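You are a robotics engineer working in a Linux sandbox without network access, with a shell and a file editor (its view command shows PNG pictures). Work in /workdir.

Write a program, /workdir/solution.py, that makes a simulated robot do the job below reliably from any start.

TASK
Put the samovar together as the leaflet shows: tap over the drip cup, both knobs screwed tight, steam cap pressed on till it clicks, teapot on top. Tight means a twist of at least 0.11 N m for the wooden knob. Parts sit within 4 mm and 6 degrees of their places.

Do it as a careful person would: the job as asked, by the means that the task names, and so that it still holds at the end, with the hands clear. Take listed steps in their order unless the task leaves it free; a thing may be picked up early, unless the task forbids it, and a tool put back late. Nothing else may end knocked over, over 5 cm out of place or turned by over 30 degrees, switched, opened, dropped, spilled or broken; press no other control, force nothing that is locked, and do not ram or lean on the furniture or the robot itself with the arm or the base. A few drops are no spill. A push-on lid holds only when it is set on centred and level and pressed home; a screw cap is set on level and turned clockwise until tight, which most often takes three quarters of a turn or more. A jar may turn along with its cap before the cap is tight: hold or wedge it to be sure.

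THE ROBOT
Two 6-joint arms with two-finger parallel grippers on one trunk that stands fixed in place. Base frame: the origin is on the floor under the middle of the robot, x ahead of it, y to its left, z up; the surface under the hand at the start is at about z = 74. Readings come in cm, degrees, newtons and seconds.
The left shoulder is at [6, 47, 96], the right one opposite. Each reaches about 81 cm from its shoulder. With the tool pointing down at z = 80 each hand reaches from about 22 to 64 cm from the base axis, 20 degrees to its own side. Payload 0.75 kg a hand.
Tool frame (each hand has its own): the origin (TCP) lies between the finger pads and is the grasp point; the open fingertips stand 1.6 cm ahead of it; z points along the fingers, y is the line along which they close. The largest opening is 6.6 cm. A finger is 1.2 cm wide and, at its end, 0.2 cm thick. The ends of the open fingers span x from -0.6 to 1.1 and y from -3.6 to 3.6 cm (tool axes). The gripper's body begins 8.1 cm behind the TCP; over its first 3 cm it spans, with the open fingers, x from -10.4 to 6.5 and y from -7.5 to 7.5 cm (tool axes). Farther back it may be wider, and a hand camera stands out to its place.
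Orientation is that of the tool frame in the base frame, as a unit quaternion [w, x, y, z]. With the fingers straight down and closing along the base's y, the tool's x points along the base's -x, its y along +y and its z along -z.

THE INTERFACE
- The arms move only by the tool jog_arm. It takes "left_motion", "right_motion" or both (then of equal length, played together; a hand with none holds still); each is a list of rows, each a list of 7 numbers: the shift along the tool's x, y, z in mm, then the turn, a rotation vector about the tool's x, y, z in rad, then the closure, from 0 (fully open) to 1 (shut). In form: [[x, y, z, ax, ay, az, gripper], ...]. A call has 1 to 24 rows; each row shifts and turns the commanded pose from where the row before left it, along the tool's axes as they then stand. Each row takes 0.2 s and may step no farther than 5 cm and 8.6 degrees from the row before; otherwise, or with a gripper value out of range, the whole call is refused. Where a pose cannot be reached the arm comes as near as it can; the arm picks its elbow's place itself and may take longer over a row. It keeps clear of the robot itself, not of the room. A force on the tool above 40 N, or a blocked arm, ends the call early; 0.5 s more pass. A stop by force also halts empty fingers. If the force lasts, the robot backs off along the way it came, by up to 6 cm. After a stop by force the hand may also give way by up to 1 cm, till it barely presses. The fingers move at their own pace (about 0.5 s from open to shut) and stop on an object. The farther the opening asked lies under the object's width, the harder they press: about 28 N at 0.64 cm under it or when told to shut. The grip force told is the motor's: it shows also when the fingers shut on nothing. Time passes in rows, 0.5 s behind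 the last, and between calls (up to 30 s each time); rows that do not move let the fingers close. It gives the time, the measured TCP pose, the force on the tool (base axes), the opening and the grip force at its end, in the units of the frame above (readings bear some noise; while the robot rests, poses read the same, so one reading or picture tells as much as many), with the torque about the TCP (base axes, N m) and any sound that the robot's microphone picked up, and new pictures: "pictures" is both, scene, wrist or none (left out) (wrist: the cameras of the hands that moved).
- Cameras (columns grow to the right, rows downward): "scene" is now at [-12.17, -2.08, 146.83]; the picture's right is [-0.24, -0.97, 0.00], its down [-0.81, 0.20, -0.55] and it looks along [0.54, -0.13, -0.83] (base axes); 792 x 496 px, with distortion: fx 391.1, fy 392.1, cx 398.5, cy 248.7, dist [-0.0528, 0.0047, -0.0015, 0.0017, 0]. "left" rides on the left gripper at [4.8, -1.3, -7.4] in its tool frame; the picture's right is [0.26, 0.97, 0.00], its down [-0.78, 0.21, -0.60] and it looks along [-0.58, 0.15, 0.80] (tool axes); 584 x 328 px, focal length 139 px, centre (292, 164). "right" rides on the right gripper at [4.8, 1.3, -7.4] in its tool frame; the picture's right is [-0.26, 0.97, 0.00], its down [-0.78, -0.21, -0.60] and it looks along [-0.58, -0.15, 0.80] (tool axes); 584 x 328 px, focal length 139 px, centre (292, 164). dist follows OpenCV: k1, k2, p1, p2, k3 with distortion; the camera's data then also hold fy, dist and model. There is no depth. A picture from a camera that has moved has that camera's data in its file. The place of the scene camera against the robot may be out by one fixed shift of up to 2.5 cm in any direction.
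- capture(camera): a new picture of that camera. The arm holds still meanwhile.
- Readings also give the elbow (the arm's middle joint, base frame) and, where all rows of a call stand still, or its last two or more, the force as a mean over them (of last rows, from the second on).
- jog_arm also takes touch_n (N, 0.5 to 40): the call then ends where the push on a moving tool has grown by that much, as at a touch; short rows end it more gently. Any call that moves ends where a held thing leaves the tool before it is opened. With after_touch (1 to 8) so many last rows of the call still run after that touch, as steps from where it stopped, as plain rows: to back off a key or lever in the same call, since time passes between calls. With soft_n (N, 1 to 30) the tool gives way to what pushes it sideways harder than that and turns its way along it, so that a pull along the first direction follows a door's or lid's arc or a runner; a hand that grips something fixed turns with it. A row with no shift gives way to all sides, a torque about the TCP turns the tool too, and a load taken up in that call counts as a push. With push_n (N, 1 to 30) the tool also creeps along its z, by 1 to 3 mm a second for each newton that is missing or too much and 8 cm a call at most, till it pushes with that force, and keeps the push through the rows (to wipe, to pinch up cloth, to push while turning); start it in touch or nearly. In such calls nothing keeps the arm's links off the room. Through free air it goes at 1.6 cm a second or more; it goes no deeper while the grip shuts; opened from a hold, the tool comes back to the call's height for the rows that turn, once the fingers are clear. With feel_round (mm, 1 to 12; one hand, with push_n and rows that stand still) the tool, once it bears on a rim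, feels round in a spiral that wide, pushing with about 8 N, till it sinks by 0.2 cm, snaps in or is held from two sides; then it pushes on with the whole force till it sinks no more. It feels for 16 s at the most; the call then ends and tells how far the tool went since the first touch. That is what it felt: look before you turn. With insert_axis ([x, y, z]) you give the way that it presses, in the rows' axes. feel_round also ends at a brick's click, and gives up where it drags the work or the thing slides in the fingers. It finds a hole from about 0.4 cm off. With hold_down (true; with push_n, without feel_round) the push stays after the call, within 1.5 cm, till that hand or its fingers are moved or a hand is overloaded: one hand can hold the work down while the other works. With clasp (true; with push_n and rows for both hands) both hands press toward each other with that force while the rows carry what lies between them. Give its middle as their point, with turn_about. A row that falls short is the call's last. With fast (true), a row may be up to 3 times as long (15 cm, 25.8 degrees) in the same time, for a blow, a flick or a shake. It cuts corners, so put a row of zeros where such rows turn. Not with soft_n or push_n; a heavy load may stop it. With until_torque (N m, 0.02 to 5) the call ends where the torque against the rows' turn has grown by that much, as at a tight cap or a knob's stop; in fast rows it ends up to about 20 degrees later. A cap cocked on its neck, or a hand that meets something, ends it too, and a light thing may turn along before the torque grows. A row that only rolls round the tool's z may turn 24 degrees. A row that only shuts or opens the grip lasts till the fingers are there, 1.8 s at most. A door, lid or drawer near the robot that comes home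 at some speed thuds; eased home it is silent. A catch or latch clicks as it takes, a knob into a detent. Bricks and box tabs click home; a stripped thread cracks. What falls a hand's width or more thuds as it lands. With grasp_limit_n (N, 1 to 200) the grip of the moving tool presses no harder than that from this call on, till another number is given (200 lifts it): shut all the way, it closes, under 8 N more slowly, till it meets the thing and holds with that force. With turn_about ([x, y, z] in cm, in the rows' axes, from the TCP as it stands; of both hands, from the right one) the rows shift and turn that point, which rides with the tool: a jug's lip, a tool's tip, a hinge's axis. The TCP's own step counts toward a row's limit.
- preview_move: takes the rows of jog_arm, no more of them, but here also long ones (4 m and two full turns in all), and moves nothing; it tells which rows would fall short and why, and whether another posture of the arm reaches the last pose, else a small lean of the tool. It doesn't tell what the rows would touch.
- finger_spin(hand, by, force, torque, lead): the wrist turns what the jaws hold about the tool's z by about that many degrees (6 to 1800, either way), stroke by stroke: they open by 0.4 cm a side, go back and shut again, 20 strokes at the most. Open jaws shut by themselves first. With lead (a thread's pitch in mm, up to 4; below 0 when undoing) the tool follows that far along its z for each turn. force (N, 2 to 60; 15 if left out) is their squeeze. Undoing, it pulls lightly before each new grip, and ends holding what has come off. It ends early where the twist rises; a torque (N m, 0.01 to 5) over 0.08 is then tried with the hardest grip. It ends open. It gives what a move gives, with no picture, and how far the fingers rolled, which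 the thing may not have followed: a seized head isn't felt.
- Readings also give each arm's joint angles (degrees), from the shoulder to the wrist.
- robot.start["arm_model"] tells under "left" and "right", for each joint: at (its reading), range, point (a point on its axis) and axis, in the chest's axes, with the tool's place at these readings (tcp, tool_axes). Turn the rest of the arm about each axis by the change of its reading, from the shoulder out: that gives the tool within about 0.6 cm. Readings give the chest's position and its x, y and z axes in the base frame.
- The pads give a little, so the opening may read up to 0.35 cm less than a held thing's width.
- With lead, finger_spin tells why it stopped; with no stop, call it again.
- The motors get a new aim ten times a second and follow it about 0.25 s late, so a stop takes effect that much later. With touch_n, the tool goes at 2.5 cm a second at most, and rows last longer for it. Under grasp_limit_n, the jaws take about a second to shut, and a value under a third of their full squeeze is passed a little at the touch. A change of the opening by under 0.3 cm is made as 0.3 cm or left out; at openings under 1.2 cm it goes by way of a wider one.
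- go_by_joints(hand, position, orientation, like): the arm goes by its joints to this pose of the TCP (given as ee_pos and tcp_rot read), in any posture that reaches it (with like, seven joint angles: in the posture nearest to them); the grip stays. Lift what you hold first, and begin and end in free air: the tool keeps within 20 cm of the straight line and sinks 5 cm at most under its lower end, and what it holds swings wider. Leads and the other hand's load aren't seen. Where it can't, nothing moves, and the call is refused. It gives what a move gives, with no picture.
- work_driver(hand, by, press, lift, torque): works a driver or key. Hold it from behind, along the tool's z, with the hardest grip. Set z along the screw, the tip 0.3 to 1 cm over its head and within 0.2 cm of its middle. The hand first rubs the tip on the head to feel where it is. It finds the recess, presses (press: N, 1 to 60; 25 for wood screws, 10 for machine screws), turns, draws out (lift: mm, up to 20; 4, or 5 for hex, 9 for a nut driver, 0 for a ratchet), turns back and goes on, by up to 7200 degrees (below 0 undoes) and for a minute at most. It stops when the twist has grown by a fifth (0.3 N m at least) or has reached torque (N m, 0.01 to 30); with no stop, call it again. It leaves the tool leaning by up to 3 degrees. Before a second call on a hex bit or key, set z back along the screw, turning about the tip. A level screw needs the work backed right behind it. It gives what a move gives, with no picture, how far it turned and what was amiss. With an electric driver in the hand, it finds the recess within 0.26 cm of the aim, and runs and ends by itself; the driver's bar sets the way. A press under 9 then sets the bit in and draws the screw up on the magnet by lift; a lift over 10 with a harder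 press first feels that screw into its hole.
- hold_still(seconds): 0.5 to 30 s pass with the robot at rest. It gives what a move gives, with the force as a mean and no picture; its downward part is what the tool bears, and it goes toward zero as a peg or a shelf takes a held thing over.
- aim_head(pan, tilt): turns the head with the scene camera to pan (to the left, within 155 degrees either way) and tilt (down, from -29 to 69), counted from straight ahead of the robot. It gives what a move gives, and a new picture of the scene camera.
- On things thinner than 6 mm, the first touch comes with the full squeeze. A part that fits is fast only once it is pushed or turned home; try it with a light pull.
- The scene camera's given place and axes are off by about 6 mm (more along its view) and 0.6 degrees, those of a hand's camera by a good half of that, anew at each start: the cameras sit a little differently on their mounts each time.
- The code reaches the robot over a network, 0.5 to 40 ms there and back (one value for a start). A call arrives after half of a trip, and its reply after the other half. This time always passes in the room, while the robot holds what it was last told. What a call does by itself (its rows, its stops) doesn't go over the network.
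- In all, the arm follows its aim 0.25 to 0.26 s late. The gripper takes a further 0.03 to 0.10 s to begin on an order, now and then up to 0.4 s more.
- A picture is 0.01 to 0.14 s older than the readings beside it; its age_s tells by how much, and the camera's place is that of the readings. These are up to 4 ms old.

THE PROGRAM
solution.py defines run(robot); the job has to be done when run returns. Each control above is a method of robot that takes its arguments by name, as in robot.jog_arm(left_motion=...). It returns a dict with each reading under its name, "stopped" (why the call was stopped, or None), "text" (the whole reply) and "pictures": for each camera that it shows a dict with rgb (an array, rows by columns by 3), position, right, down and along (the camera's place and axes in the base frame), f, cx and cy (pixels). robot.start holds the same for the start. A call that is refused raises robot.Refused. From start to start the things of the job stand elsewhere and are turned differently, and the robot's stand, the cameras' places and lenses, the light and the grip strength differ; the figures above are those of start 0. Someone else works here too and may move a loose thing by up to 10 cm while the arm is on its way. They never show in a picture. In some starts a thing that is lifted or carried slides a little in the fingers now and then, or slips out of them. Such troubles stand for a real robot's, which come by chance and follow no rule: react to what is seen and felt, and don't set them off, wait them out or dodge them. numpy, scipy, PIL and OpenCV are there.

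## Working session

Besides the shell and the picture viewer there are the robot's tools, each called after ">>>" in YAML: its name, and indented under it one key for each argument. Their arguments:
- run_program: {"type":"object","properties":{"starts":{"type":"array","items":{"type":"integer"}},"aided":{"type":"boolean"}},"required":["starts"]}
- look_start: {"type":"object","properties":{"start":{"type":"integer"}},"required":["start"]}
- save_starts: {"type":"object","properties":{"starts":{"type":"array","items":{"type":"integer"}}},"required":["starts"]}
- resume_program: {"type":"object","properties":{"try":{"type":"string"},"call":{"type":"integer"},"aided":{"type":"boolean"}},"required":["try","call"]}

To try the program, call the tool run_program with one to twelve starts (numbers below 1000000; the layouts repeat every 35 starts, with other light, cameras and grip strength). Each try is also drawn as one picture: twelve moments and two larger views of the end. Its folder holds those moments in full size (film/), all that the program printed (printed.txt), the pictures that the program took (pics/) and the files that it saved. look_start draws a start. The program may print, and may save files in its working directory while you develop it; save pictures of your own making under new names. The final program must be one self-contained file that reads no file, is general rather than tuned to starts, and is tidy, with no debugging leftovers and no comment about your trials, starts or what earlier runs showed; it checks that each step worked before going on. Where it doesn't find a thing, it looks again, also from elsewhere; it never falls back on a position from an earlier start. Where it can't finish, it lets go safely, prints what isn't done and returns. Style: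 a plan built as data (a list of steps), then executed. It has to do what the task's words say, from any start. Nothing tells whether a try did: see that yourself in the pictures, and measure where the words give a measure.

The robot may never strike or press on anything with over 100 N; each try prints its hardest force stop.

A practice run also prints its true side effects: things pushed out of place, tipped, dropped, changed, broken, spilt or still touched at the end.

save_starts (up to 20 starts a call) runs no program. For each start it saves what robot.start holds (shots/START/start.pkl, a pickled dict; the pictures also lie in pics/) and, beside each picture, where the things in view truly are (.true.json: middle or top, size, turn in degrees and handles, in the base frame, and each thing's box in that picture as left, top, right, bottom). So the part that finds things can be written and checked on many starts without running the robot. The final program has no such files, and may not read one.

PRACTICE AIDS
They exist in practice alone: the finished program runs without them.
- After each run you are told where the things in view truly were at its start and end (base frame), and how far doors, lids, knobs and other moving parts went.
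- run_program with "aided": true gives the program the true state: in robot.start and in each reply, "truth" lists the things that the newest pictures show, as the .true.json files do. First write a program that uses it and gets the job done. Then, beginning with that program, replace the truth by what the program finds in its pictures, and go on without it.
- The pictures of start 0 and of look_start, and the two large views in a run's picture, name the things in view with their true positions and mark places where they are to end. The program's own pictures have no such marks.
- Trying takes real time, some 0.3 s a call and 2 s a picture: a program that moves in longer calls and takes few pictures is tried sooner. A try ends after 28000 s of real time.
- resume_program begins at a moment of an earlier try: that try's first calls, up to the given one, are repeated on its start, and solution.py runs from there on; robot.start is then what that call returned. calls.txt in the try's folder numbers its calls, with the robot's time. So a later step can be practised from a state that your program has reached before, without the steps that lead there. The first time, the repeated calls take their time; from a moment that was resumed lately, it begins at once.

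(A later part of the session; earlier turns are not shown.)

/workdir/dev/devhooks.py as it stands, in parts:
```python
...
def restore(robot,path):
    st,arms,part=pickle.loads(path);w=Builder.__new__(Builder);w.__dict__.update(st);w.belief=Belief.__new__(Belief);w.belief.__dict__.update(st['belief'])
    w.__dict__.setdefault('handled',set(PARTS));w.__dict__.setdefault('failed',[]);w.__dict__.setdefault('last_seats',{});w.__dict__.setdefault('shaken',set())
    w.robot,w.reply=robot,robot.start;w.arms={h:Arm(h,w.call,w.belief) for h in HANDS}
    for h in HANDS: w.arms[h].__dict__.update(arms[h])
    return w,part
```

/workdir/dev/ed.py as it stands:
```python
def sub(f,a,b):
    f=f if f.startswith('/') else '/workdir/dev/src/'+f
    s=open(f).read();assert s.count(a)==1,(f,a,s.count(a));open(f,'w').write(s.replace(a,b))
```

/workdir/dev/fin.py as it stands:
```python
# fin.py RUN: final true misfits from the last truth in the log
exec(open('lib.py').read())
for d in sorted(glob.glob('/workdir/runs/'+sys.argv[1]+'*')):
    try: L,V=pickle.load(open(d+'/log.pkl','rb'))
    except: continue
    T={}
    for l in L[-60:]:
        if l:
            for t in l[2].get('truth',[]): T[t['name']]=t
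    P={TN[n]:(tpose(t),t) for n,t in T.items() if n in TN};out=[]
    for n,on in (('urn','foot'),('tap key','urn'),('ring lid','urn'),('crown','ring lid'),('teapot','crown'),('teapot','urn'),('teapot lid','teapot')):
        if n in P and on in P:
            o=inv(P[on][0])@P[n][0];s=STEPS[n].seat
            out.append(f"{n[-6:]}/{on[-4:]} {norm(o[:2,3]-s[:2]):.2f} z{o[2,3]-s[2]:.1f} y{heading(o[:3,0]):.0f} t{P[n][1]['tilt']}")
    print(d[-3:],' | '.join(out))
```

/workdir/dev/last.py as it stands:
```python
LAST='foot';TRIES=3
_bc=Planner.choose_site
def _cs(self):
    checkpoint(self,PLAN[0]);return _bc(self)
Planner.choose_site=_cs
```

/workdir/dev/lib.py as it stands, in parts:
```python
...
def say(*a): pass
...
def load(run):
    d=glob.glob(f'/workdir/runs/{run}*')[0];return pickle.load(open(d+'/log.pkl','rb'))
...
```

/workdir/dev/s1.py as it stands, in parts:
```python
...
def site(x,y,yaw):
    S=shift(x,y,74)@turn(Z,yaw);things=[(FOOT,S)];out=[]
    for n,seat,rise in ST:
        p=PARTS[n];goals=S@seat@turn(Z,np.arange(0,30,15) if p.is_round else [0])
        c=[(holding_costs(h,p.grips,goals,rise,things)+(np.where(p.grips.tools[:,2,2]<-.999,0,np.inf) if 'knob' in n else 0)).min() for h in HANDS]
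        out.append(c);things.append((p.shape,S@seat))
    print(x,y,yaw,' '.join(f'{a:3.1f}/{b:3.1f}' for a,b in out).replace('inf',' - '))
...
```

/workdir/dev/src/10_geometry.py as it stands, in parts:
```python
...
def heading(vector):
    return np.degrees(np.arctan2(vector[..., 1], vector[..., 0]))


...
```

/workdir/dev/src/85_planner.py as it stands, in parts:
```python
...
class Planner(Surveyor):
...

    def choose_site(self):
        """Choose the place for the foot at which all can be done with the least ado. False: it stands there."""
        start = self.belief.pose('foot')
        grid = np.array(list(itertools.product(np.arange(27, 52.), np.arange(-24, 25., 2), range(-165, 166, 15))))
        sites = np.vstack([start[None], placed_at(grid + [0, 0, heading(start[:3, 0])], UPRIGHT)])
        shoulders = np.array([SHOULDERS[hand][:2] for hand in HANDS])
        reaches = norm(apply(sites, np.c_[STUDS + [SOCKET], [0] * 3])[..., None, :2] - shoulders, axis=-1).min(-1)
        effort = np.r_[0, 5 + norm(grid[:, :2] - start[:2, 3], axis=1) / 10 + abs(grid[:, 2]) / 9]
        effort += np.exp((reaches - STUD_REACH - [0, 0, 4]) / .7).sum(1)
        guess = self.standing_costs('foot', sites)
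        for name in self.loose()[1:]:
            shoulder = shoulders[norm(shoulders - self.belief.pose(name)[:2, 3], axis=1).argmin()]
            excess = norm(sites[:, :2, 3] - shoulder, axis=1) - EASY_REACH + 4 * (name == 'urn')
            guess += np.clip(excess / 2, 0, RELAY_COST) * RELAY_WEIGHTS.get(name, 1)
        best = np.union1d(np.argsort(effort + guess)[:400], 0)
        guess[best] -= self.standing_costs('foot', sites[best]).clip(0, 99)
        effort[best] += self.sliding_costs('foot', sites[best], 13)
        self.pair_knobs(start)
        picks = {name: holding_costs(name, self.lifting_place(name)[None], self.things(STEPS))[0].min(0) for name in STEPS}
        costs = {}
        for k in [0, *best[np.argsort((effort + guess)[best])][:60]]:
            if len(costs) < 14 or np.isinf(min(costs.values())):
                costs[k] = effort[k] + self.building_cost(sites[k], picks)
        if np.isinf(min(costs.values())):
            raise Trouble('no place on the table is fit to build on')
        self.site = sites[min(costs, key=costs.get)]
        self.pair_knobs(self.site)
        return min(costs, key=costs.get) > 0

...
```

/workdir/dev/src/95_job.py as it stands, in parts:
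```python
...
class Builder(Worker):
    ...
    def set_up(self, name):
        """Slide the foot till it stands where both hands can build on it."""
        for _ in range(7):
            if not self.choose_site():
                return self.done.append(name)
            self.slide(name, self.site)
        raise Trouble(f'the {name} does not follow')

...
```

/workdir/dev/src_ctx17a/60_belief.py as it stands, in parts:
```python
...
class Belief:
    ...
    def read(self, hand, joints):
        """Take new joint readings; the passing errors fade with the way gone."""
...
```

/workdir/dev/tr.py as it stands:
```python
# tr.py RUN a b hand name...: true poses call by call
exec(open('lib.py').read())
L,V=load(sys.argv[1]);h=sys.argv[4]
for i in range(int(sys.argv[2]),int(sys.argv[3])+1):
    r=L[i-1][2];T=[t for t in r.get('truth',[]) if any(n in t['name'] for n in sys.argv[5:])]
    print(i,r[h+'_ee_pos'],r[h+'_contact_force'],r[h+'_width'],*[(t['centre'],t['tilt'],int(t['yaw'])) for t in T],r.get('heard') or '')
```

```bash
cd /workdir/dev; cat > e_.py <<'E'
from ed import sub
sub('85_planner.py','''    def choose_site(self):
        """Choose the place for the foot at which all can be done with the least ado. False: it stands there."""''',
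'''    def choose_site(self, reluctance):
        """Choose the place for the foot at which all can be done with the least ado. False: it stands there.

        Any slide costs at least reluctance, and a very short one is no choice, since the foot would not follow it.
        """''')
sub('85_planner.py','''        effort = np.r_[0, 5 + norm(grid[:, :2] - start[:2, 3], axis=1) / 10 + abs(grid[:, 2]) / 9]
''','''        ways = norm(grid[:, :2] - start[:2, 3], axis=1) + abs(grid[:, 2]) / .9
        effort = np.r_[0, np.where(ways > 1.5, reluctance + ways / 10, np.inf)]
''')
sub('95_job.py','''        for _ in range(7):
            if not self.choose_site():''','''        for count in range(7):
            if not self.choose_site(5 + 1.5 * count):''')
E
python3 e_.py; grep -ln "choose_site()" *.py | tr '\n' ' '; sed -i 's/choose_site()/choose_site(5)/' $(grep -l "choose_site()" *.py | grep -v -e final_v -e e_.py); cat > sq3.py <<'E'
exec(open('lib.py').read())
class R: start={'left_width':6.6,'right_width':6.6}
for n in (204,238):
  w,part=restore(R,open(f'/workdir/runs/059_start260/ck{n}.pkl','rb').read());w.done=[]
  for r in (6.5,8): print(w.choose_site(r),w.site[:3,3],heading(w.site[:3,0]))
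E
python3 sq3.py; echo > last.py; ./build.sh main.py last.py
```

```text
drop.py e_.py final_v1.py False [28.76  1.94 73.99] 95.74077578649381
False [28.76  1.94 73.99] 95.74077578649381
False [28.72  2.01 73.98] 95.65143971638226
False [28.72  2.01 73.98] 95.65143971638226
```

>>> run_program:
  starts: [267,268,269,270,271,272,273,274,275,276,277,278]
  aided: true

```text
start 267: the program ran to its end; ended at 1337 s after 873 calls; force stops 0; side effects: none; picture: runs/060_start267/film.png
truly, at the start (base frame, cm): samovar foot middle [46.4, 0.0, 77.1], turned -76.0 degrees; ash pan middle [27.7, -7.2, 75.0], turned 31.0 degrees; iron grate middle [24.7, -21.7, 75.4], turned -60.0 degrees; samovar urn middle [59.9, 23.8, 82.9], turned 2.0 degrees; ring lid middle [53.0, -23.0, 75.7], turned -122.0 degrees; samovar crown middle [57.2, -45.4, 76.2], turned -150.0 degrees; small teapot middle [40.6, -44.6, 77.9], turned 78.0 degrees; small teapot lid middle [27.2, -33.1, 75.6], turned -16.0 degrees; tap key middle [31.8, 23.7, 77.1], turned -5.0 degrees; wooden knob middle [36.2, 16.2, 75.2], turned -140.0 degrees; wooden knob middle [29.7, 8.4, 75.2], turned -115.0 degrees; steam cap middle [38.7, -15.4, 75.0], turned 42.0 degrees; key block middle [30.0, 36.0, 75.1], turned -90.0 degrees
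truly, at the end (base frame, cm): samovar foot middle [32.0, -0.2, 77.1], turned -91.0 degrees; samovar urn middle [34.2, -0.3, 88.3], turned -91.0 degrees; ring lid middle [37.8, -0.3, 93.5], turned -92.0 degrees; samovar crown middle [37.9, -0.3, 97.4], turned -104.0 degrees; small teapot middle [38.0, -0.3, 102.3], turned -90.0 degrees; small teapot lid middle [38.1, -0.3, 107.2], turned 165.0 degrees; tap key middle [25.8, -0.2, 86.7], turned -90.0 degrees; wooden knob middle [38.0, 5.9, 94.6], turned -121.0 degrees; wooden knob middle [37.6, -6.5, 94.6], turned 105.0 degrees; steam cap middle [32.0, -0.1, 93.9], turned -49.0 degrees; key block middle [30.0, 36.0, 75.1], turned -90.0 degrees
The samovar is put together.

start 268: the program ran to its end; ended at 1472 s after 948 calls; force stops 0; side effects: none; picture: runs/060_start268/film.png
truly, at the start (base frame, cm): samovar foot middle [48.8, -9.8, 77.1], turned -91.0 degrees; ash pan middle [29.9, -33.5, 75.0], turned -94.0 degrees; iron grate middle [39.0, -25.9, 75.4], turned 151.0 degrees; samovar urn middle [58.8, 21.0, 82.9], turned 110.0 degrees; ring lid middle [56.3, -33.7, 75.7], turned -95.0 degrees; samovar crown middle [62.3, -50.7, 76.2], turned -50.0 degrees; small teapot middle [37.0, -49.5, 77.9], turned -179.0 degrees; small teapot lid middle [39.7, -36.0, 75.6], turned -12.0 degrees; tap key middle [37.4, 38.6, 77.1], turned 146.0 degrees; wooden knob middle [33.7, 18.4, 75.2], turned 160.0 degrees; wooden knob middle [39.3, 11.0, 75.2], turned 5.0 degrees; steam cap middle [34.5, 3.7, 75.0], turned -47.0 degrees; key block middle [35.0, 26.0, 75.1], turned -90.0 degrees
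truly, at the end (base frame, cm): samovar foot middle [31.4, 0.7, 77.1], turned -91.0 degrees; samovar urn middle [33.5, 0.6, 88.3], turned -91.0 degrees; ring lid middle [37.3, 0.4, 93.5], turned -92.0 degrees; samovar crown middle [37.3, 0.6, 97.4], turned 10.0 degrees; small teapot middle [37.1, 0.4, 102.3], turned -92.0 degrees; small teapot lid middle [37.2, 0.3, 107.2], turned -75.0 degrees; tap key middle [25.1, 0.8, 86.7], turned 88.0 degrees; wooden knob middle [37.4, 6.6, 94.6], turned 81.0 degrees; wooden knob middle [37.1, -5.8, 94.6], turned 98.0 degrees; steam cap middle [31.5, 0.6, 93.9], turned -76.0 degrees; key block middle [35.0, 26.0, 75.1], turned -90.0 degrees
The samovar is put together.

start 269: the program ran to its end; ended at 1421 s after 901 calls; force stops 0; side effects: none; picture: runs/060_start269/film.png
truly, at the start (base frame, cm): samovar foot middle [60.3, 19.0, 77.1], turned 63.0 degrees; ash pan middle [30.6, 26.0, 75.0], turned -165.0 degrees; iron grate middle [22.5, -11.5, 75.4], turned -88.0 degrees; samovar urn middle [56.7, 46.3, 82.9], turned 168.0 degrees; ring lid middle [47.1, -14.2, 75.7], turned 178.0 degrees; samovar crown middle [50.4, -35.6, 76.2], turned -145.0 degrees; small teapot middle [34.4, -36.2, 77.9], turned -70.0 degrees; small teapot lid middle [30.7, -12.3, 75.6], turned -8.0 degrees; tap key middle [27.0, 35.0, 77.1], turned 16.0 degrees; wooden knob middle [37.5, 15.2, 75.2], turned 84.0 degrees; wooden knob middle [21.7, 53.8, 75.2], turned 175.0 degrees; steam cap middle [33.2, 3.1, 75.0], turned -158.0 degrees; key block middle [25.0, 46.0, 75.1], turned -90.0 degrees; leaflet middle [73.1, -17.6, 87.3], turned -96.0 degrees
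truly, at the end (base frame, cm): samovar foot middle [33.4, 1.9, 77.1], turned 64.0 degrees; samovar urn middle [31.4, 2.7, 88.3], turned 62.0 degrees; ring lid middle [28.0, 4.5, 93.5], turned 62.0 degrees; samovar crown middle [28.1, 4.4, 97.4], turned -160.0 degrees; small teapot middle [28.1, 4.4, 102.3], turned 62.0 degrees; small teapot lid middle [28.0, 4.3, 107.2], turned -67.0 degrees; tap key middle [38.9, -1.3, 86.7], turned 66.0 degrees; wooden knob middle [25.1, -1.0, 94.6], turned -113.0 degrees; wooden knob middle [30.9, 10.0, 94.6], turned -126.0 degrees; steam cap middle [33.1, 1.8, 93.9], turned 116.0 degrees; key block middle [25.0, 46.0, 75.1], turned -90.0 degrees
The samovar is put together.

start 270: the program ran to its end; ended at 1290 s after 844 calls; force stops 0; side effects: none; picture: runs/060_start270/film.png
truly, at the start (base frame, cm): samovar foot middle [43.1, 6.0, 77.1], turned -90.0 degrees; ash pan middle [30.4, 19.9, 75.0], turned -15.0 degrees; iron grate middle [35.4, -11.8, 75.4], turned 104.0 degrees; samovar urn middle [61.3, 29.4, 82.9], turned -74.0 degrees; ring lid middle [51.9, -14.0, 75.7], turned -92.0 degrees; samovar crown middle [55.1, -31.1, 76.2], turned -119.0 degrees; small teapot middle [38.4, -33.9, 77.9], turned 112.0 degrees; small teapot lid middle [25.5, -28.0, 75.6], turned 117.0 degrees; tap key middle [25.5, 29.9, 77.1], turned -127.0 degrees; wooden knob middle [27.6, -5.9, 75.2], turned 109.0 degrees; wooden knob middle [39.1, 35.2, 75.2], turned 57.0 degrees; steam cap middle [56.0, -2.9, 75.0], turned 19.0 degrees; key block middle [30.0, 41.0, 75.1], turned -90.0 degrees
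truly, at the end (base frame, cm): samovar foot middle [31.0, 1.7, 77.1], turned -90.0 degrees; samovar urn middle [33.0, 1.7, 88.3], turned -90.0 degrees; ring lid middle [36.6, 1.8, 93.5], turned -90.0 degrees; samovar crown middle [36.6, 1.6, 97.4], turned -29.0 degrees; small teapot middle [36.7, 1.7, 102.3], turned -91.0 degrees; small teapot lid middle [36.6, 1.7, 107.2], turned 40.0 degrees; tap key middle [24.5, 1.8, 86.7], turned -92.0 degrees; wooden knob middle [36.6, -4.4, 94.6], turned -95.0 degrees; wooden knob middle [36.7, 8.0, 94.6], turned -143.0 degrees; steam cap middle [30.8, 1.8, 93.9], turned -12.0 degrees; key block middle [30.0, 41.0, 75.1], turned -90.0 degrees
The samovar is put together.

start 271: the program ran to its end; ended at 1966 s after 1311 calls; force stops 0; side effects: none; picture: runs/060_start271/film.png
truly, at the start (base frame, cm): samovar foot middle [42.0, 8.9, 77.1], turned -95.0 degrees; ash pan middle [26.5, -5.4, 75.0], turned 6.0 degrees; iron grate middle [34.6, -13.7, 75.4], turned 2.0 degrees; samovar urn middle [52.8, 33.6, 82.9], turned -93.0 degrees; ring lid middle [53.6, -8.9, 75.7], turned -96.0 degrees; samovar crown middle [50.3, -27.5, 76.2], turned 165.0 degrees; small teapot middle [35.8, -37.9, 77.9], turned -77.0 degrees; small teapot lid middle [35.8, -24.8, 75.6], turned 4.0 degrees; tap key middle [29.4, 50.5, 77.1], turned -158.0 degrees; wooden knob middle [44.3, 52.0, 75.2], turned 149.0 degrees; wooden knob middle [24.5, 6.1, 75.2], turned 37.0 degrees; steam cap middle [25.9, 14.4, 75.0], turned 35.0 degrees; key block middle [30.0, 41.0, 75.1], turned -90.0 degrees
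truly, at the end (base frame, cm): samovar foot middle [31.5, 2.8, 77.1], turned -94.0 degrees; samovar urn middle [33.7, 2.6, 88.3], turned -95.0 degrees; ring lid middle [37.6, 2.4, 93.5], turned -95.0 degrees; samovar crown middle [37.5, 2.4, 97.4], turned -65.0 degrees; small teapot middle [51.6, -33.6, 78.2], turned -109.0 degrees; small teapot lid middle [35.8, -24.8, 75.6], turned 4.0 degrees; tap key middle [25.3, 3.3, 86.7], turned 85.0 degrees; wooden knob middle [38.1, 8.5, 94.6], turned -164.0 degrees; wooden knob middle [37.0, -3.8, 94.6], turned -129.0 degrees; steam cap middle [31.8, 2.9, 93.9], turned 122.0 degrees; key block middle [30.0, 41.0, 75.1], turned -90.0 degrees
tap key: the tap key sticks
teapot: the right arm was stopped: stopped in row 13 (right hand): the held thing left the tool; the commanded pose is now the measured one
teapot: the teapot has moved
teapot: the teapot does not show where it was
teapot: the teapot has moved
teapot: not in sight: teapot
teapot: the teapot has moved
teapot: the teapot does not show where it was
teapot: the teapot does not show where it was
teapot: the teapot has moved
teapot: the teapot does not show where it was
Not done: teapot, teapot lid

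start 272: the program ran to its end; ended at 1290 s after 881 calls; force stops 0; side effects: none; picture: runs/060_start272/film.png
truly, at the start (base frame, cm): samovar foot middle [49.0, 10.6, 77.1], turned -89.0 degrees; ash pan middle [29.9, 12.4, 75.0], turned 132.0 degrees; iron grate middle [36.6, -10.0, 75.4], turned 8.0 degrees; samovar urn middle [52.8, 38.4, 82.9], turned 0.0 degrees; ring lid middle [51.7, -7.6, 75.7], turned 12.0 degrees; samovar crown middle [59.5, -33.5, 76.2], turned 42.0 degrees; small teapot middle [40.4, -34.1, 77.9], turned -33.0 degrees; small teapot lid middle [30.6, -20.5, 75.6], turned 87.0 degrees; tap key middle [32.0, 56.4, 77.1], turned -10.0 degrees; wooden knob middle [29.2, 49.6, 75.2], turned -92.0 degrees; wooden knob middle [35.9, 22.0, 75.2], turned 138.0 degrees; steam cap middle [42.8, -22.4, 75.0], turned 116.0 degrees; key block middle [35.0, 46.0, 75.1], turned -90.0 degrees
truly, at the end (base frame, cm): samovar foot middle [31.0, 0.2, 77.1], turned -75.0 degrees; samovar urn middle [33.1, 0.8, 88.3], turned -74.0 degrees; ring lid middle [36.9, 1.9, 93.5], turned -73.0 degrees; samovar crown middle [36.7, 1.8, 97.4], turned 46.0 degrees; small teapot middle [36.8, 1.8, 102.3], turned -74.0 degrees; small teapot lid middle [36.8, 1.8, 107.2], turned -4.0 degrees; tap key middle [24.9, -1.5, 86.7], turned -75.0 degrees; wooden knob middle [35.1, 7.8, 94.6], turned 64.0 degrees; wooden knob middle [38.6, -4.1, 94.6], turned -116.0 degrees; steam cap middle [31.3, 0.2, 93.9], turned -15.0 degrees; key block middle [35.0, 46.0, 75.1], turned -90.0 degrees
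The samovar is put together.

start 273: the program ran to its end; ended at 1351 s after 873 calls; force stops 0; side effects: none; picture: runs/060_start273/film.png
truly, at the start (base frame, cm): samovar foot middle [53.5, 5.8, 77.1], turned -121.0 degrees; ash pan middle [38.6, -20.2, 75.0], turned -144.0 degrees; iron grate middle [29.7, -14.5, 75.4], turned -95.0 degrees; samovar urn middle [52.5, 36.6, 82.9], turned 77.0 degrees; ring lid middle [53.8, -16.2, 75.7], turned -179.0 degrees; samovar crown middle [51.3, -31.9, 76.2], turned 167.0 degrees; small teapot middle [38.9, -35.7, 77.9], turned 81.0 degrees; small teapot lid middle [26.1, -29.2, 75.6], turned 62.0 degrees; tap key middle [34.5, 38.6, 77.1], turned -8.0 degrees; wooden knob middle [36.6, -2.9, 75.2], turned 17.0 degrees; wooden knob middle [32.5, 14.2, 75.2], turned 62.0 degrees; steam cap middle [27.5, -41.0, 75.0], turned 180.0 degrees; key block middle [30.0, 36.0, 75.1], turned -90.0 degrees
truly, at the end (base frame, cm): samovar foot middle [31.2, 6.7, 77.1], turned -120.0 degrees; samovar urn middle [33.0, 5.6, 88.3], turned -120.0 degrees; ring lid middle [36.4, 3.7, 93.5], turned -119.0 degrees; samovar crown middle [36.2, 3.6, 97.4], turned -74.0 degrees; small teapot middle [36.3, 3.9, 102.3], turned -120.0 degrees; small teapot lid middle [36.4, 4.0, 107.2], turned -73.0 degrees; tap key middle [25.7, 9.8, 86.7], turned 61.0 degrees; wooden knob middle [33.3, -1.7, 94.6], turned 33.0 degrees; wooden knob middle [39.4, 9.1, 94.6], turned 41.0 degrees; steam cap middle [31.3, 6.5, 93.9], turned 104.0 degrees; key block middle [30.0, 36.0, 75.1], turned -90.0 degrees
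The samovar is put together.

start 274: the program ran to its end; ended at 1441 s after 892 calls; force stops 0; side effects: none; picture: runs/060_start274/film.png
truly, at the start (base frame, cm): samovar foot middle [52.5, 2.1, 77.1], turned 91.0 degrees; ash pan middle [22.9, 6.0, 75.0], turned -118.0 degrees; iron grate middle [31.9, -4.0, 75.4], turned 104.0 degrees; samovar urn middle [60.0, 27.5, 82.9], turned 156.0 degrees; ring lid middle [37.1, -21.2, 75.7], turned -93.0 degrees; samovar crown middle [53.3, -34.9, 76.2], turned -109.0 degrees; small teapot middle [38.3, -47.7, 77.9], turned 75.0 degrees; small teapot lid middle [21.5, -18.5, 75.6], turned -102.0 degrees; tap key middle [30.9, 34.3, 77.1], turned 82.0 degrees; wooden knob middle [29.8, 23.3, 75.2], turned -165.0 degrees; wooden knob middle [31.5, 8.0, 75.2], turned -140.0 degrees; steam cap middle [28.7, -32.6, 75.0], turned -15.0 degrees; key block middle [25.0, 36.0, 75.1], turned -90.0 degrees; leaflet middle [71.2, -26.9, 87.3], turned -88.0 degrees
truly, at the end (base frame, cm): samovar foot middle [34.5, 4.1, 77.1], turned 91.0 degrees; samovar urn middle [32.3, 4.2, 88.3], turned 90.0 degrees; ring lid middle [28.7, 4.1, 93.5], turned 88.0 degrees; samovar crown middle [28.6, 4.1, 97.4], turned -8.0 degrees; small teapot middle [28.4, 4.0, 102.3], turned 92.0 degrees; small teapot lid middle [28.3, 3.9, 107.2], turned 154.0 degrees; tap key middle [40.9, 4.2, 86.7], turned -90.0 degrees; wooden knob middle [28.5, -2.1, 94.6], turned -166.0 degrees; wooden knob middle [28.9, 10.3, 94.6], turned 111.0 degrees; steam cap middle [34.5, 3.9, 93.9], turned 147.0 degrees; key block middle [25.0, 36.0, 75.1], turned -90.0 degrees
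foot: the second knob has moved
The samovar is put together.

start 275: the program ran to its end; ended at 1315 s after 869 calls; force stops 0; side effects: none; picture: runs/060_start275/film.png
truly, at the start (base frame, cm): samovar foot middle [48.7, 2.2, 77.1], turned -99.0 degrees; ash pan middle [35.6, -32.0, 75.0], turned 86.0 degrees; iron grate middle [37.9, -20.3, 75.4], turned -110.0 degrees; samovar urn middle [57.1, 30.0, 82.9], turned 154.0 degrees; ring lid middle [53.8, -22.1, 75.7], turned -96.0 degrees; samovar crown middle [54.7, -42.2, 76.2], turned 65.0 degrees; small teapot middle [30.8, -47.1, 77.9], turned -88.0 degrees; small teapot lid middle [28.9, -9.5, 75.6], turned 58.0 degrees; tap key middle [35.9, 20.2, 77.1], turned -89.0 degrees; wooden knob middle [29.2, 22.1, 75.2], turned -95.0 degrees; wooden knob middle [30.8, 1.3, 75.2], turned 108.0 degrees; steam cap middle [38.6, -13.1, 75.0], turned 33.0 degrees; key block middle [30.0, 36.0, 75.1], turned -90.0 degrees
truly, at the end (base frame, cm): samovar foot middle [29.2, 9.6, 77.1], turned -129.0 degrees; samovar urn middle [30.9, 8.2, 88.3], turned -130.0 degrees; ring lid middle [33.7, 5.9, 93.5], turned -132.0 degrees; samovar crown middle [33.7, 5.8, 97.4], turned 42.0 degrees; small teapot middle [33.9, 5.7, 102.3], turned -130.0 degrees; small teapot lid middle [33.9, 5.7, 107.2], turned -37.0 degrees; tap key middle [24.4, 13.7, 86.7], turned 50.0 degrees; wooden knob middle [29.5, 1.3, 94.6], turned -144.0 degrees; wooden knob middle [37.9, 10.5, 94.6], turned 63.0 degrees; steam cap middle [29.4, 9.8, 93.9], turned -83.0 degrees; key block middle [30.0, 36.0, 75.1], turned -90.0 degrees
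The samovar is put together.

start 276: the program ran to its end; ended at 1574 s after 1003 calls; force stops 0; side effects: none; picture: runs/060_start276/film.png
truly, at the start (base frame, cm): samovar foot middle [71.2, 16.1, 77.1], turned 85.0 degrees; ash pan middle [50.0, 13.5, 75.0], turned 149.0 degrees; iron grate middle [32.2, -5.9, 75.4], turned 81.0 degrees; samovar urn middle [49.9, 41.6, 82.9], turned -176.0 degrees; ring lid middle [51.0, -4.7, 75.7], turned -90.0 degrees; samovar crown middle [55.9, -20.9, 76.2], turned -71.0 degrees; small teapot middle [31.8, -17.2, 77.9], turned -172.0 degrees; small teapot lid middle [31.6, 2.8, 75.6], turned 82.0 degrees; tap key middle [43.5, 57.9, 77.1], turned 8.0 degrees; wooden knob middle [25.8, 22.4, 75.2], turned -176.0 degrees; wooden knob middle [31.3, 12.8, 75.2], turned 161.0 degrees; steam cap middle [45.1, 22.9, 75.0], turned 94.0 degrees; key block middle [30.0, 51.0, 75.1], turned -90.0 degrees; leaflet middle [74.8, -15.0, 87.3], turned -90.0 degrees
truly, at the end (base frame, cm): samovar foot middle [34.9, 13.7, 77.1], turned 99.0 degrees; samovar urn middle [32.9, 13.4, 88.3], turned 99.0 degrees; ring lid middle [29.3, 12.9, 93.5], turned 99.0 degrees; samovar crown middle [29.2, 12.8, 97.4], turned -92.0 degrees; small teapot middle [29.2, 12.8, 102.3], turned 99.0 degrees; small teapot lid middle [29.3, 12.8, 107.2], turned -59.0 degrees; tap key middle [41.2, 14.7, 86.7], turned -82.0 degrees; wooden knob middle [30.3, 6.8, 94.6], turned 153.0 degrees; wooden knob middle [28.3, 19.0, 94.6], turned 146.0 degrees; key block middle [30.0, 51.0, 75.1], turned -90.0 degrees
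The samovar is put together.

start 277: the program ran to its end; ended at 1307 s after 871 calls; force stops 0; side effects: none; picture: runs/060_start277/film.png
truly, at the start (base frame, cm): samovar foot middle [44.8, -3.7, 77.1], turned 12.0 degrees; ash pan middle [28.5, -18.2, 75.0], turned -145.0 degrees; iron grate middle [36.4, -29.4, 75.4], turned -125.0 degrees; samovar urn middle [54.9, 29.0, 82.9], turned -162.0 degrees; ring lid middle [57.1, -32.0, 75.7], turned -21.0 degrees; samovar crown middle [60.4, -51.8, 76.2], turned -70.0 degrees; small teapot middle [43.7, -54.3, 77.9], turned -106.0 degrees; small teapot lid middle [32.2, -45.1, 75.6], turned -101.0 degrees; tap key middle [31.8, 9.7, 77.1], turned -109.0 degrees; wooden knob middle [56.6, -2.6, 75.2], turned 65.0 degrees; wooden knob middle [66.6, -15.4, 75.2], turned -85.0 degrees; steam cap middle [59.2, -14.0, 75.0], turned -40.0 degrees; key block middle [35.0, 26.0, 75.1], turned -90.0 degrees; leaflet middle [81.5, -40.5, 87.3], turned -87.0 degrees
truly, at the end (base frame, cm): samovar foot middle [35.2, -11.5, 77.1], turned 13.0 degrees; samovar urn middle [34.8, -9.5, 88.3], turned 14.0 degrees; ring lid middle [33.9, -5.7, 93.5], turned 14.0 degrees; samovar crown middle [33.9, -5.8, 97.4], turned -21.0 degrees; small teapot middle [34.0, -5.6, 102.3], turned 12.0 degrees; small teapot lid middle [33.9, -5.6, 107.2], turned 93.0 degrees; tap key middle [36.8, -17.7, 86.7], turned 14.0 degrees; wooden knob middle [27.9, -7.2, 94.6], turned -19.0 degrees; wooden knob middle [40.0, -4.2, 94.6], turned -180.0 degrees; steam cap middle [35.4, -11.3, 93.9], turned -12.0 degrees; key block middle [35.0, 26.0, 75.1], turned -90.0 degrees
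The samovar is put together.

start 278: the program ran to its end; ended at 1711 s after 1060 calls; force stops 0; side effects: none; picture: runs/060_start278/film.png
truly, at the start (base frame, cm): samovar foot middle [55.7, 5.0, 77.1], turned 99.0 degrees; ash pan middle [36.7, 8.4, 75.0], turned -58.0 degrees; iron grate middle [43.3, -19.4, 75.4], turned 173.0 degrees; samovar urn middle [67.0, 41.7, 82.9], turned -143.0 degrees; ring lid middle [62.5, -14.7, 75.7], turned -94.0 degrees; samovar crown middle [58.6, -31.0, 76.2], turned -179.0 degrees; small teapot middle [43.5, -37.2, 77.9], turned 177.0 degrees; small teapot lid middle [62.0, -43.5, 75.6], turned -156.0 degrees; tap key middle [45.7, 44.2, 77.1], turned 147.0 degrees; wooden knob middle [36.9, 25.9, 75.2], turned -79.0 degrees; wooden knob middle [54.6, 18.4, 75.2], turned -151.0 degrees; steam cap middle [46.3, 19.7, 75.0], turned -44.0 degrees; key block middle [40.0, 41.0, 75.1], turned -90.0 degrees
truly, at the end (base frame, cm): samovar foot middle [45.5, 12.7, 77.1], turned 99.0 degrees; samovar urn middle [43.4, 12.4, 88.3], turned 98.0 degrees; ring lid middle [39.6, 11.9, 93.5], turned 98.0 degrees; samovar crown middle [39.7, 11.9, 97.4], turned -83.0 degrees; small teapot middle [39.8, 11.8, 102.3], turned 98.0 degrees; small teapot lid middle [39.9, 11.8, 107.2], turned -43.0 degrees; tap key middle [51.8, 13.6, 86.7], turned -83.0 degrees; wooden knob middle [38.8, 18.1, 94.6], turned 87.0 degrees; wooden knob middle [40.5, 5.8, 94.6], turned 83.0 degrees; steam cap middle [45.4, 12.7, 93.9], turned 73.0 degrees; key block middle [40.0, 41.0, 75.1], turned -90.0 degrees
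The samovar is put together.
```

```bash
cd /workdir/dev; python3 final.py; python3 fin.py 060; grep -n "STEP teapot\|STOPPED" ../runs/060_start271/say.txt | head -5
```

```text
2594 lines; longest 144
unused globals set()
unread attrs set()
leftovers []
267 urn/foot 0.12 z-0.0 y0 t0 | ap key/urn 0.07 z0.0 y1 t0 | ng lid/urn 0.21 z0.0 y-1 t0 | crown/ lid 0.10 z-0.0 y-12 t0 | teapot/rown 0.11 z0.0 y14 t0 | teapot/urn 0.11 z15.8 y1 t0 | ot lid/apot 0.11 z-0.1 y-105 t0
268 urn/foot 0.06 z-0.0 y0 t0 | ap key/urn 0.07 z0.0 y179 t0 | ng lid/urn 0.13 z0.0 y-1 t0 | crown/ lid 0.20 z-0.0 y102 t0 | teapot/rown 0.25 z0.0 y-102 t0 | teapot/urn 0.22 z15.8 y-1 t0 | ot lid/apot 0.18 z-0.1 y17 t0
269 urn/foot 0.05 z-0.0 y-2 t0 | ap key/urn 0.05 z0.0 y4 t0 | ng lid/urn 0.05 z0.0 y0 t0 | crown/ lid 0.14 z-0.0 y138 t0 | teapot/rown 0.04 z0.0 y-138 t0 | teapot/urn 0.13 z15.8 y0 t0 | ot lid/apot 0.10 z-0.1 y-129 t0
270 urn/foot 0.10 z-0.0 y0 t0 | ap key/urn 0.11 z0.0 y-2 t0 | ng lid/urn 0.22 z0.0 y0 t0 | crown/ lid 0.20 z-0.0 y61 t0 | teapot/rown 0.18 z0.0 y-62 t0 | teapot/urn 0.11 z15.8 y-1 t0 | ot lid/apot 0.11 z-0.1 y131 t0
271 urn/foot 0.16 z-0.0 y-1 t0 | ap key/urn 0.04 z0.0 y-180 t0 | ng lid/urn 0.17 z0.0 y0 t0 | crown/ lid 0.10 z-0.0 y30 t0 | teapot/rown 35.97 z-21.7 y-44 t67 | teapot/urn 35.86 z-5.9 y-14 t67 | ot lid/apot 18.00 z-7.9 y99 t0
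272 urn/foot 0.13 z-0.0 y1 t0 | ap key/urn 0.08 z0.0 y-1 t0 | ng lid/urn 0.16 z0.0 y1 t0 | crown/ lid 0.22 z-0.0 y119 t0 | teapot/rown 0.10 z0.0 y-120 t0 | teapot/urn 0.04 z15.8 y-0 t0 | ot lid/apot 0.04 z-0.1 y70 t0
273 urn/foot 0.05 z-0.0 y-0 t0 | ap key/urn 0.03 z0.0 y-179 t0 | ng lid/urn 0.11 z0.0 y1 t0 | crown/ lid 0.22 z-0.0 y45 t0 | teapot/rown 0.36 z0.0 y-46 t0 | teapot/urn 0.24 z15.8 y-0 t0 | ot lid/apot 0.10 z-0.1 y47 t0
274 urn/foot 0.23 z-0.0 y-1 t0 | ap key/urn 0.15 z0.0 y-180 t0 | ng lid/urn 0.22 z0.0 y-2 t0 | crown/ lid 0.10 z-0.0 y-96 t0 | teapot/rown 0.25 z0.0 y100 t0 | teapot/urn 0.26 z15.8 y2 t0 | ot lid/apot 0.12 z-0.1 y62 t0
275 urn/foot 0.13 z-0.0 y-1 t0 | ap key/urn 0.07 z0.0 y-180 t0 | ng lid/urn 0.18 z0.0 y-2 t0 | crown/ lid 0.10 z-0.0 y174 t0 | teapot/rown 0.24 z0.0 y-172 t0 | teapot/urn 0.12 z15.8 y0 t0 | ot lid/apot 0.04 z-0.1 y93 t0
276 urn/foot 0.08 z-0.0 y0 t0 | ap key/urn 0.05 z0.0 y179 t0 | ng lid/urn 0.18 z0.0 y0 t0 | crown/ lid 0.14 z-0.0 y169 t0 | teapot/rown 0.04 z0.0 y-169 t0 | teapot/urn 0.08 z15.8 y0 t0 | ot lid/apot 0.10 z-0.1 y-158 t0
277 urn/foot 0.06 z0.0 y1 t0 | ap key/urn 0.04 z-0.0 y-0 t0 | ng lid/urn 0.11 z-0.0 y-0 t0 | crown/ lid 0.10 z-0.0 y-35 t0 | teapot/rown 0.20 z0.0 y33 t0 | teapot/urn 0.22 z15.8 y-2 t0 | ot lid/apot 0.06 z-0.1 y81 t0
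278 urn/foot 0.10 z-0.0 y-1 t0 | ap key/urn 0.04 z0.0 y179 t0 | ng lid/urn 0.05 z0.0 y-0 t0 | crown/ lid 0.10 z-0.0 y179 t0 | teapot/rown 0.18 z0.0 y-179 t0 | teapot/urn 0.21 z15.8 y-0 t0 | ot lid/apot 0.10 z-0.1 y-141 t0
1609:[1191] STEP teapot t 1640.2
1637:[1208] STOPPED jog_arm stopped in row 13 (right hand): the held thing left the tool; the commanded pose is now the measured one
1640:[1211] STEP teapot t 1675.2
1703:[1225] STEP teapot t 1707.9
1740:[1233] STEP teapot t 1728.3
```

View /workdir/runs/060_start271/film.png

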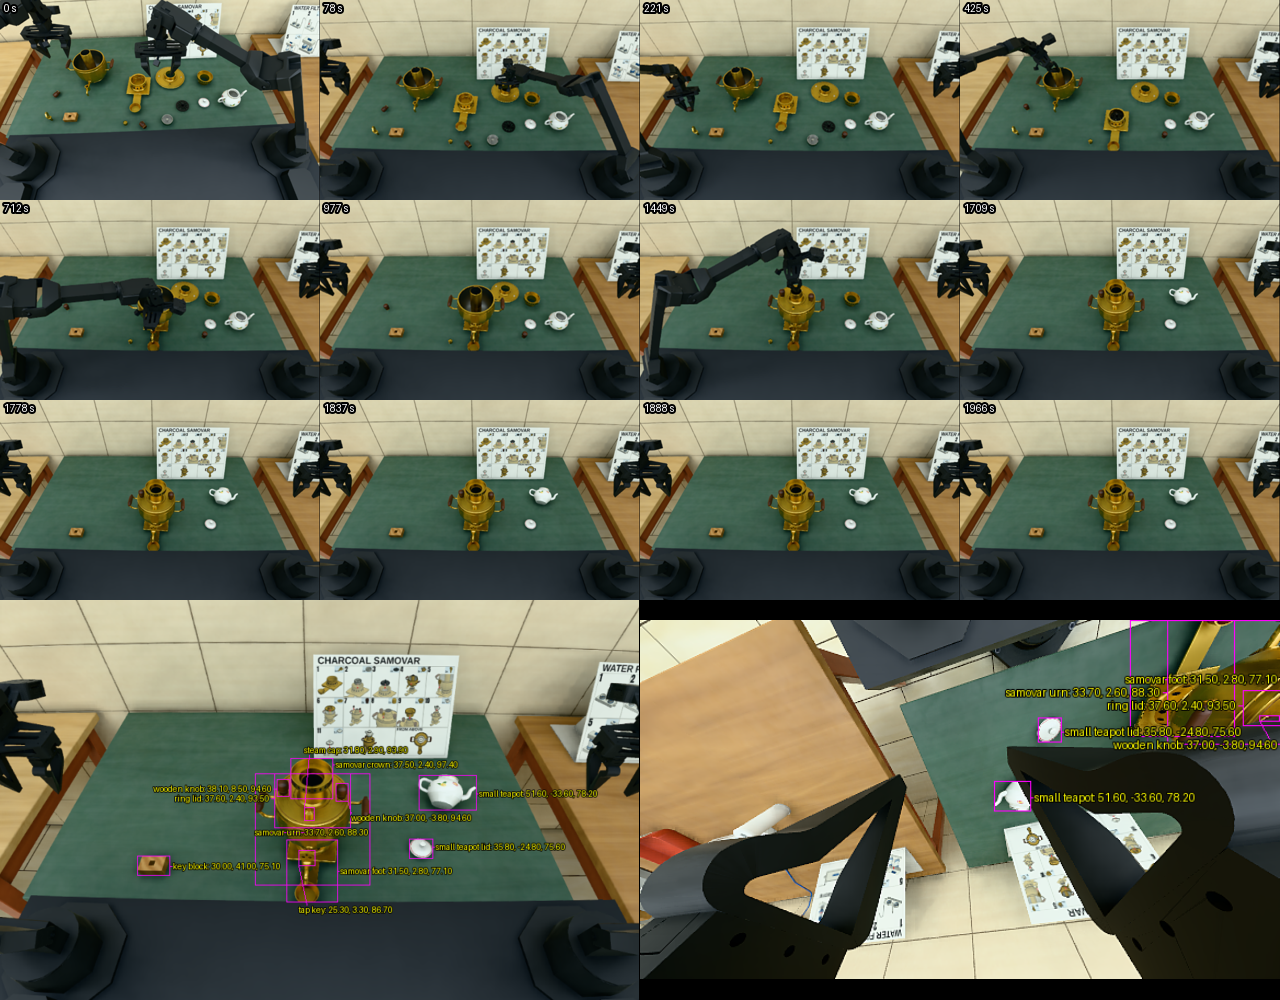

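```bash
cd /workdir/dev
python3 tr.py 060_start271 1204 1213 right "small teapot" | cut -c1-150; python3 - <<'E'
import glob,re,collections
C=collections.Counter();n=0;T=[]
for f in sorted(glob.glob('/workdir/runs/0[3-6]*/say.txt')):
    s=open(f).read()
    if 'STEP teapot' not in s or 'STEP ash pan' not in s: continue
    n+=1;last=None
    for l in s.split('\n'):
        m=re.match(r'\[\d+\] (LEG|SLIDE) (.*?) (left|right)',l)
        if m: last=m.group(1)+' '+m.group(2)
        if 'STOPPED' in l and 'left the tool' in l:
            C[last]+=1
            if 'teapot' in last or 'crown' in last: T.append((f.split('/')[3],l.split()[0],last))
print(n,C);print(T)
E
```

```text
1204 [35.27, -38.28, 82.9] [-0.4, -0.1, 0.0] 5.48 ([35.7, -37.8, 78.0], 0, -76) ([35.8, -24.8, 75.6], 0, 4) 
1205 [35.18, -38.36, 85.74] [-0.6, -0.4, -3.6] 5.48 ([35.5, -37.9, 80.8], 0, -76) ([35.8, -24.8, 75.6], 0, 4) 
1206 [35.18, -38.36, 85.74] [-0.6, -0.4, -3.6] 5.48 ([35.5, -37.9, 80.8], 0, -76) ([35.8, -24.8, 75.6], 0, 4) 
1207 [48.65, -17.61, 96.62] [-1.8, -1.7, -2.2] 5.48 ([48.8, -17.3, 91.8], 0, -85) ([35.8, -24.8, 75.6], 0, 4) 
1208 [38.68, 0.99, 113.16] [-3.5, -4.6, -3.5] 0.0 ([48.8, -36.4, 78.6], 54, -91) ([35.8, -24.8, 75.6], 0, 4) thud
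1209 [38.68, 0.98, 113.18] [-2.4, -4.5, -3.6] 0.0 ([51.6, -33.6, 78.2], 67, -109) ([35.8, -24.8, 75.6], 0, 4) 
1210 [38.76, 0.94, 113.18] [-2.3, -3.1, -2.4] 1.5 ([51.6, -33.6, 78.2], 67, -109) ([35.8, -24.8, 75.6], 0, 4) 
1211 [37.27, -0.83, 118.78] [-0.1, -0.3, -1.5] 1.5 ([51.6, -33.6, 78.2], 67, -109) ([35.8, -24.8, 75.6], 0, 4) 
1212 [37.17, -0.96, 118.89] [-1.2, -1.9, -2.0] 1.5 ([51.6, -33.6, 78.2], 67, -109) ([35.8, -24.8, 75.6], 0, 4) 
1213 [41.38, -27.28, 118.07] [3.6, 1.6, 2.7] 1.5 ([51.6, -33.6, 78.2], 67, -109) ([35.8, -24.8, 75.6], 0, 4) 
101 Counter({'LEG first knob': 8, 'LEG ash pan': 7, 'LEG teapot': 6, 'LEG urn': 5, 'LEG grate': 5, 'LEG teapot lid': 5, 'LEG second knob': 4, 'LEG tap key': 3, 'LEG ring lid': 2, 'LEG crown': 1})
[('034_start160', '[800]', 'LEG teapot'), ('035_start180', '[839]', 'LEG crown'), ('036_start182', '[813]', 'LEG teapot'), ('036_start193', '[1229]', 'LEG teapot'), ('038_start197', '[774]', 'LEG teapot lid'), ('039_start207', '[1109]', 'LEG teapot'), ('040_start211', '[797]', 'LEG teapot'), ('040_start211', '[895]', 'LEG teapot lid'), ('051_start238', '[927]', 'LEG teapot lid'), ('051_start238', '[946]', 'LEG teapot lid'), ('051_start244', '[811]', 'LEG teapot lid'), ('060_start271', '[1208]', 'LEG teapot')]
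```

```bash
cd /workdir/dev; cat > slips.py <<'E'
import glob,re,pickle
TN={'teapot':'small teapot','urn':'samovar urn','teapot lid':'small teapot lid','crown':'samovar crown','ring lid':'ring lid','ash pan':'ash pan','grate':'iron grate'}
for f in sorted(glob.glob('/workdir/runs/0[3-6]*/say.txt')):
    s=open(f).read();E=[];last=None
    if 'STEP ash pan' not in s: continue
    for l in s.split('\n'):
        m=re.match(r'\[\d+\] (LEG|SLIDE) (.*?) (left|right)',l)
        if m: last=m.groups()
        if 'STOPPED' in l and 'left the tool' in l and last and last[1] in TN: E.append((int(l.split()[0][1:-1]),last[1]))
    if not E: continue
    try: L,V=pickle.load(open(f.replace('say.txt','log.pkl'),'rb'))
    except Exception: print(f,'no log');continue
    for i,n in E:
        g=lambda k:[(t['centre'],t['tilt']) for t in L[min(k,len(L))-1][2].get('truth',[]) if t['name']==TN[n]]
        print(f.split('/')[3],i,n,*g(i-1),'->',*g(i+3),'OK' if 'put together' in open(f.replace('say.txt','printed.txt')).read() else 'FAIL')
    del L,V
E
python3 slips.py
```

```text
/workdir/runs/031_start150/say.txt no log
/workdir/runs/031_start156/say.txt no log
034_start160 164 ash pan ([36.0, -23.6, 75.0], 0) -> ([36.3, -23.4, 75.0], 0) FAIL
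034_start160 800 teapot ([46.0, -42.0, 81.0], 0) -> ([41.4, -39.7, 78.1], 67) FAIL
034_start169 267 urn ([59.9, 27.4, 86.0], 0) -> ([54.1, 27.8, 81.8], 42) FAIL
035_start171 309 ash pan ([35.4, 24.3, 75.0], 0) -> ([35.4, 24.2, 75.0], 0) FAIL
035_start172 33 urn ([55.2, 28.9, 86.2], 1) -> ([53.6, 31.2, 82.9], 0) OK
035_start172 338 urn ([53.7, 31.0, 85.9], 1) -> ([57.8, 20.0, 82.9], 0) OK
035_start180 248 grate ([37.3, -23.8, 75.4], 0) -> ([37.2, -23.9, 75.4], 0) OK
035_start180 839 crown ([51.8, -39.6, 78.9], 1) -> ([55.3, -30.2, 76.2], 0) OK
035_start187 32 urn ([62.8, 28.4, 85.7], 0) -> ([57.6, 30.8, 82.9], 0) OK
035_start187 182 ash pan ([35.1, -13.4, 75.0], 0) -> ([35.1, -13.1, 75.0], 0) OK
036_start181 537 ring lid ([35.8, 3.5, 93.5], 0) -> ([35.4, 3.5, 93.5], 0) FAIL
036_start181 551 ring lid ([35.4, 3.5, 93.5], 0) -> ([25.8, 46.9, 107.8], 1) FAIL
036_start182 813 teapot ([36.3, -41.7, 77.9], 0) -> ([44.1, -20.0, 91.9], 15) FAIL
036_start183 553 ring lid ([67.5, -12.2, 75.7], 0) -> ([67.6, -12.2, 86.6], 1) FAIL
036_start185 692 ring lid ([36.1, 1.4, 93.5], 0) -> ([36.3, 1.2, 93.5], 0) FAIL
036_start185 704 ring lid ([36.3, 1.2, 93.5], 0) -> ([40.5, 26.2, 107.0], 5) FAIL
036_start186 771 ring lid ([37.3, 0.1, 93.5], 0) -> ([37.4, 0.1, 99.4], 0) FAIL
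036_start193 1229 teapot ([36.5, -45.6, 77.9], 0) -> ([47.8, -23.6, 95.3], 4) FAIL
036_start194 601 ring lid ([35.5, 6.3, 93.5], 0) -> ([38.0, 30.6, 108.0], 2) FAIL
038_start184 268 grate ([39.6, -13.5, 78.4], 0) -> ([39.4, -12.2, 75.4], 0) OK
038_start186 245 grate ([36.2, -17.8, 75.4], 0) -> ([36.2, -17.6, 75.4], 0) OK
038_start196 178 grate ([34.5, -8.3, 75.4], 0) -> ([34.5, -8.1, 75.4], 0) OK
038_start197 774 teapot lid ([27.3, -33.1, 75.7], 0) -> ([27.3, -32.9, 75.6], 0) OK
039_start207 1109 teapot ([36.2, 3.8, 102.4], 0) -> ([36.2, 3.7, 102.3], 0) FAIL
039_start208 63 ring lid ([62.7, -14.6, 79.5], 1) -> ([62.5, -14.1, 75.7], 0) OK
040_start211 797 teapot ([43.5, -43.7, 78.0], 0) -> ([43.1, -43.7, 77.9], 0) OK
040_start211 895 teapot lid ([46.0, -27.1, 75.7], 0) -> ([45.9, -27.2, 75.6], 0) OK
040_start218 31 ash pan ([38.6, -33.9, 77.9], 0) -> ([45.9, -23.1, 75.0], 0) OK
040_start218 310 ash pan ([53.1, 27.2, 77.7], 1) -> ([46.9, 20.8, 75.0], 0) OK
040_start221 260 grate ([39.3, -22.0, 78.4], 1) -> ([37.9, -13.6, 75.4], 0) OK
043_start223 139 ash pan ([36.6, -17.9, 75.0], 0) -> ([36.6, -18.3, 75.0], 0) OK
051_start237 271 urn ([52.7, 38.4, 85.7], 0) -> ([48.7, 30.5, 82.9], 0) OK
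051_start237 370 ring lid ([56.4, -16.2, 75.7], 0) -> ([56.5, -16.1, 75.7], 0) OK
051_start238 927 teapot lid ([26.1, -29.2, 75.7], 0) -> ([26.0, -29.0, 75.6], 0) OK
051_start238 946 teapot lid ([26.1, -29.1, 78.6], 0) -> ([37.5, -29.0, 75.6], 0) OK
051_start240 134 ash pan ([35.5, -32.1, 75.0], 0) -> ([35.8, -32.4, 75.0], 0) OK
051_start243 269 grate ([41.7, -3.8, 81.2], 1) -> ([41.5, -0.2, 75.4], 0) FAIL
051_start244 811 teapot lid ([16.9, -12.5, 95.3], 0) -> ([-125.7, -333.0, 1.6], 0) FAIL
057_start256 32 urn ([51.5, 32.0, 84.9], 1) -> ([49.8, 32.4, 82.9], 0) OK
060_start271 1208 teapot ([48.8, -17.3, 91.8], 0) -> ([51.6, -33.6, 78.2], 67) FAIL
```

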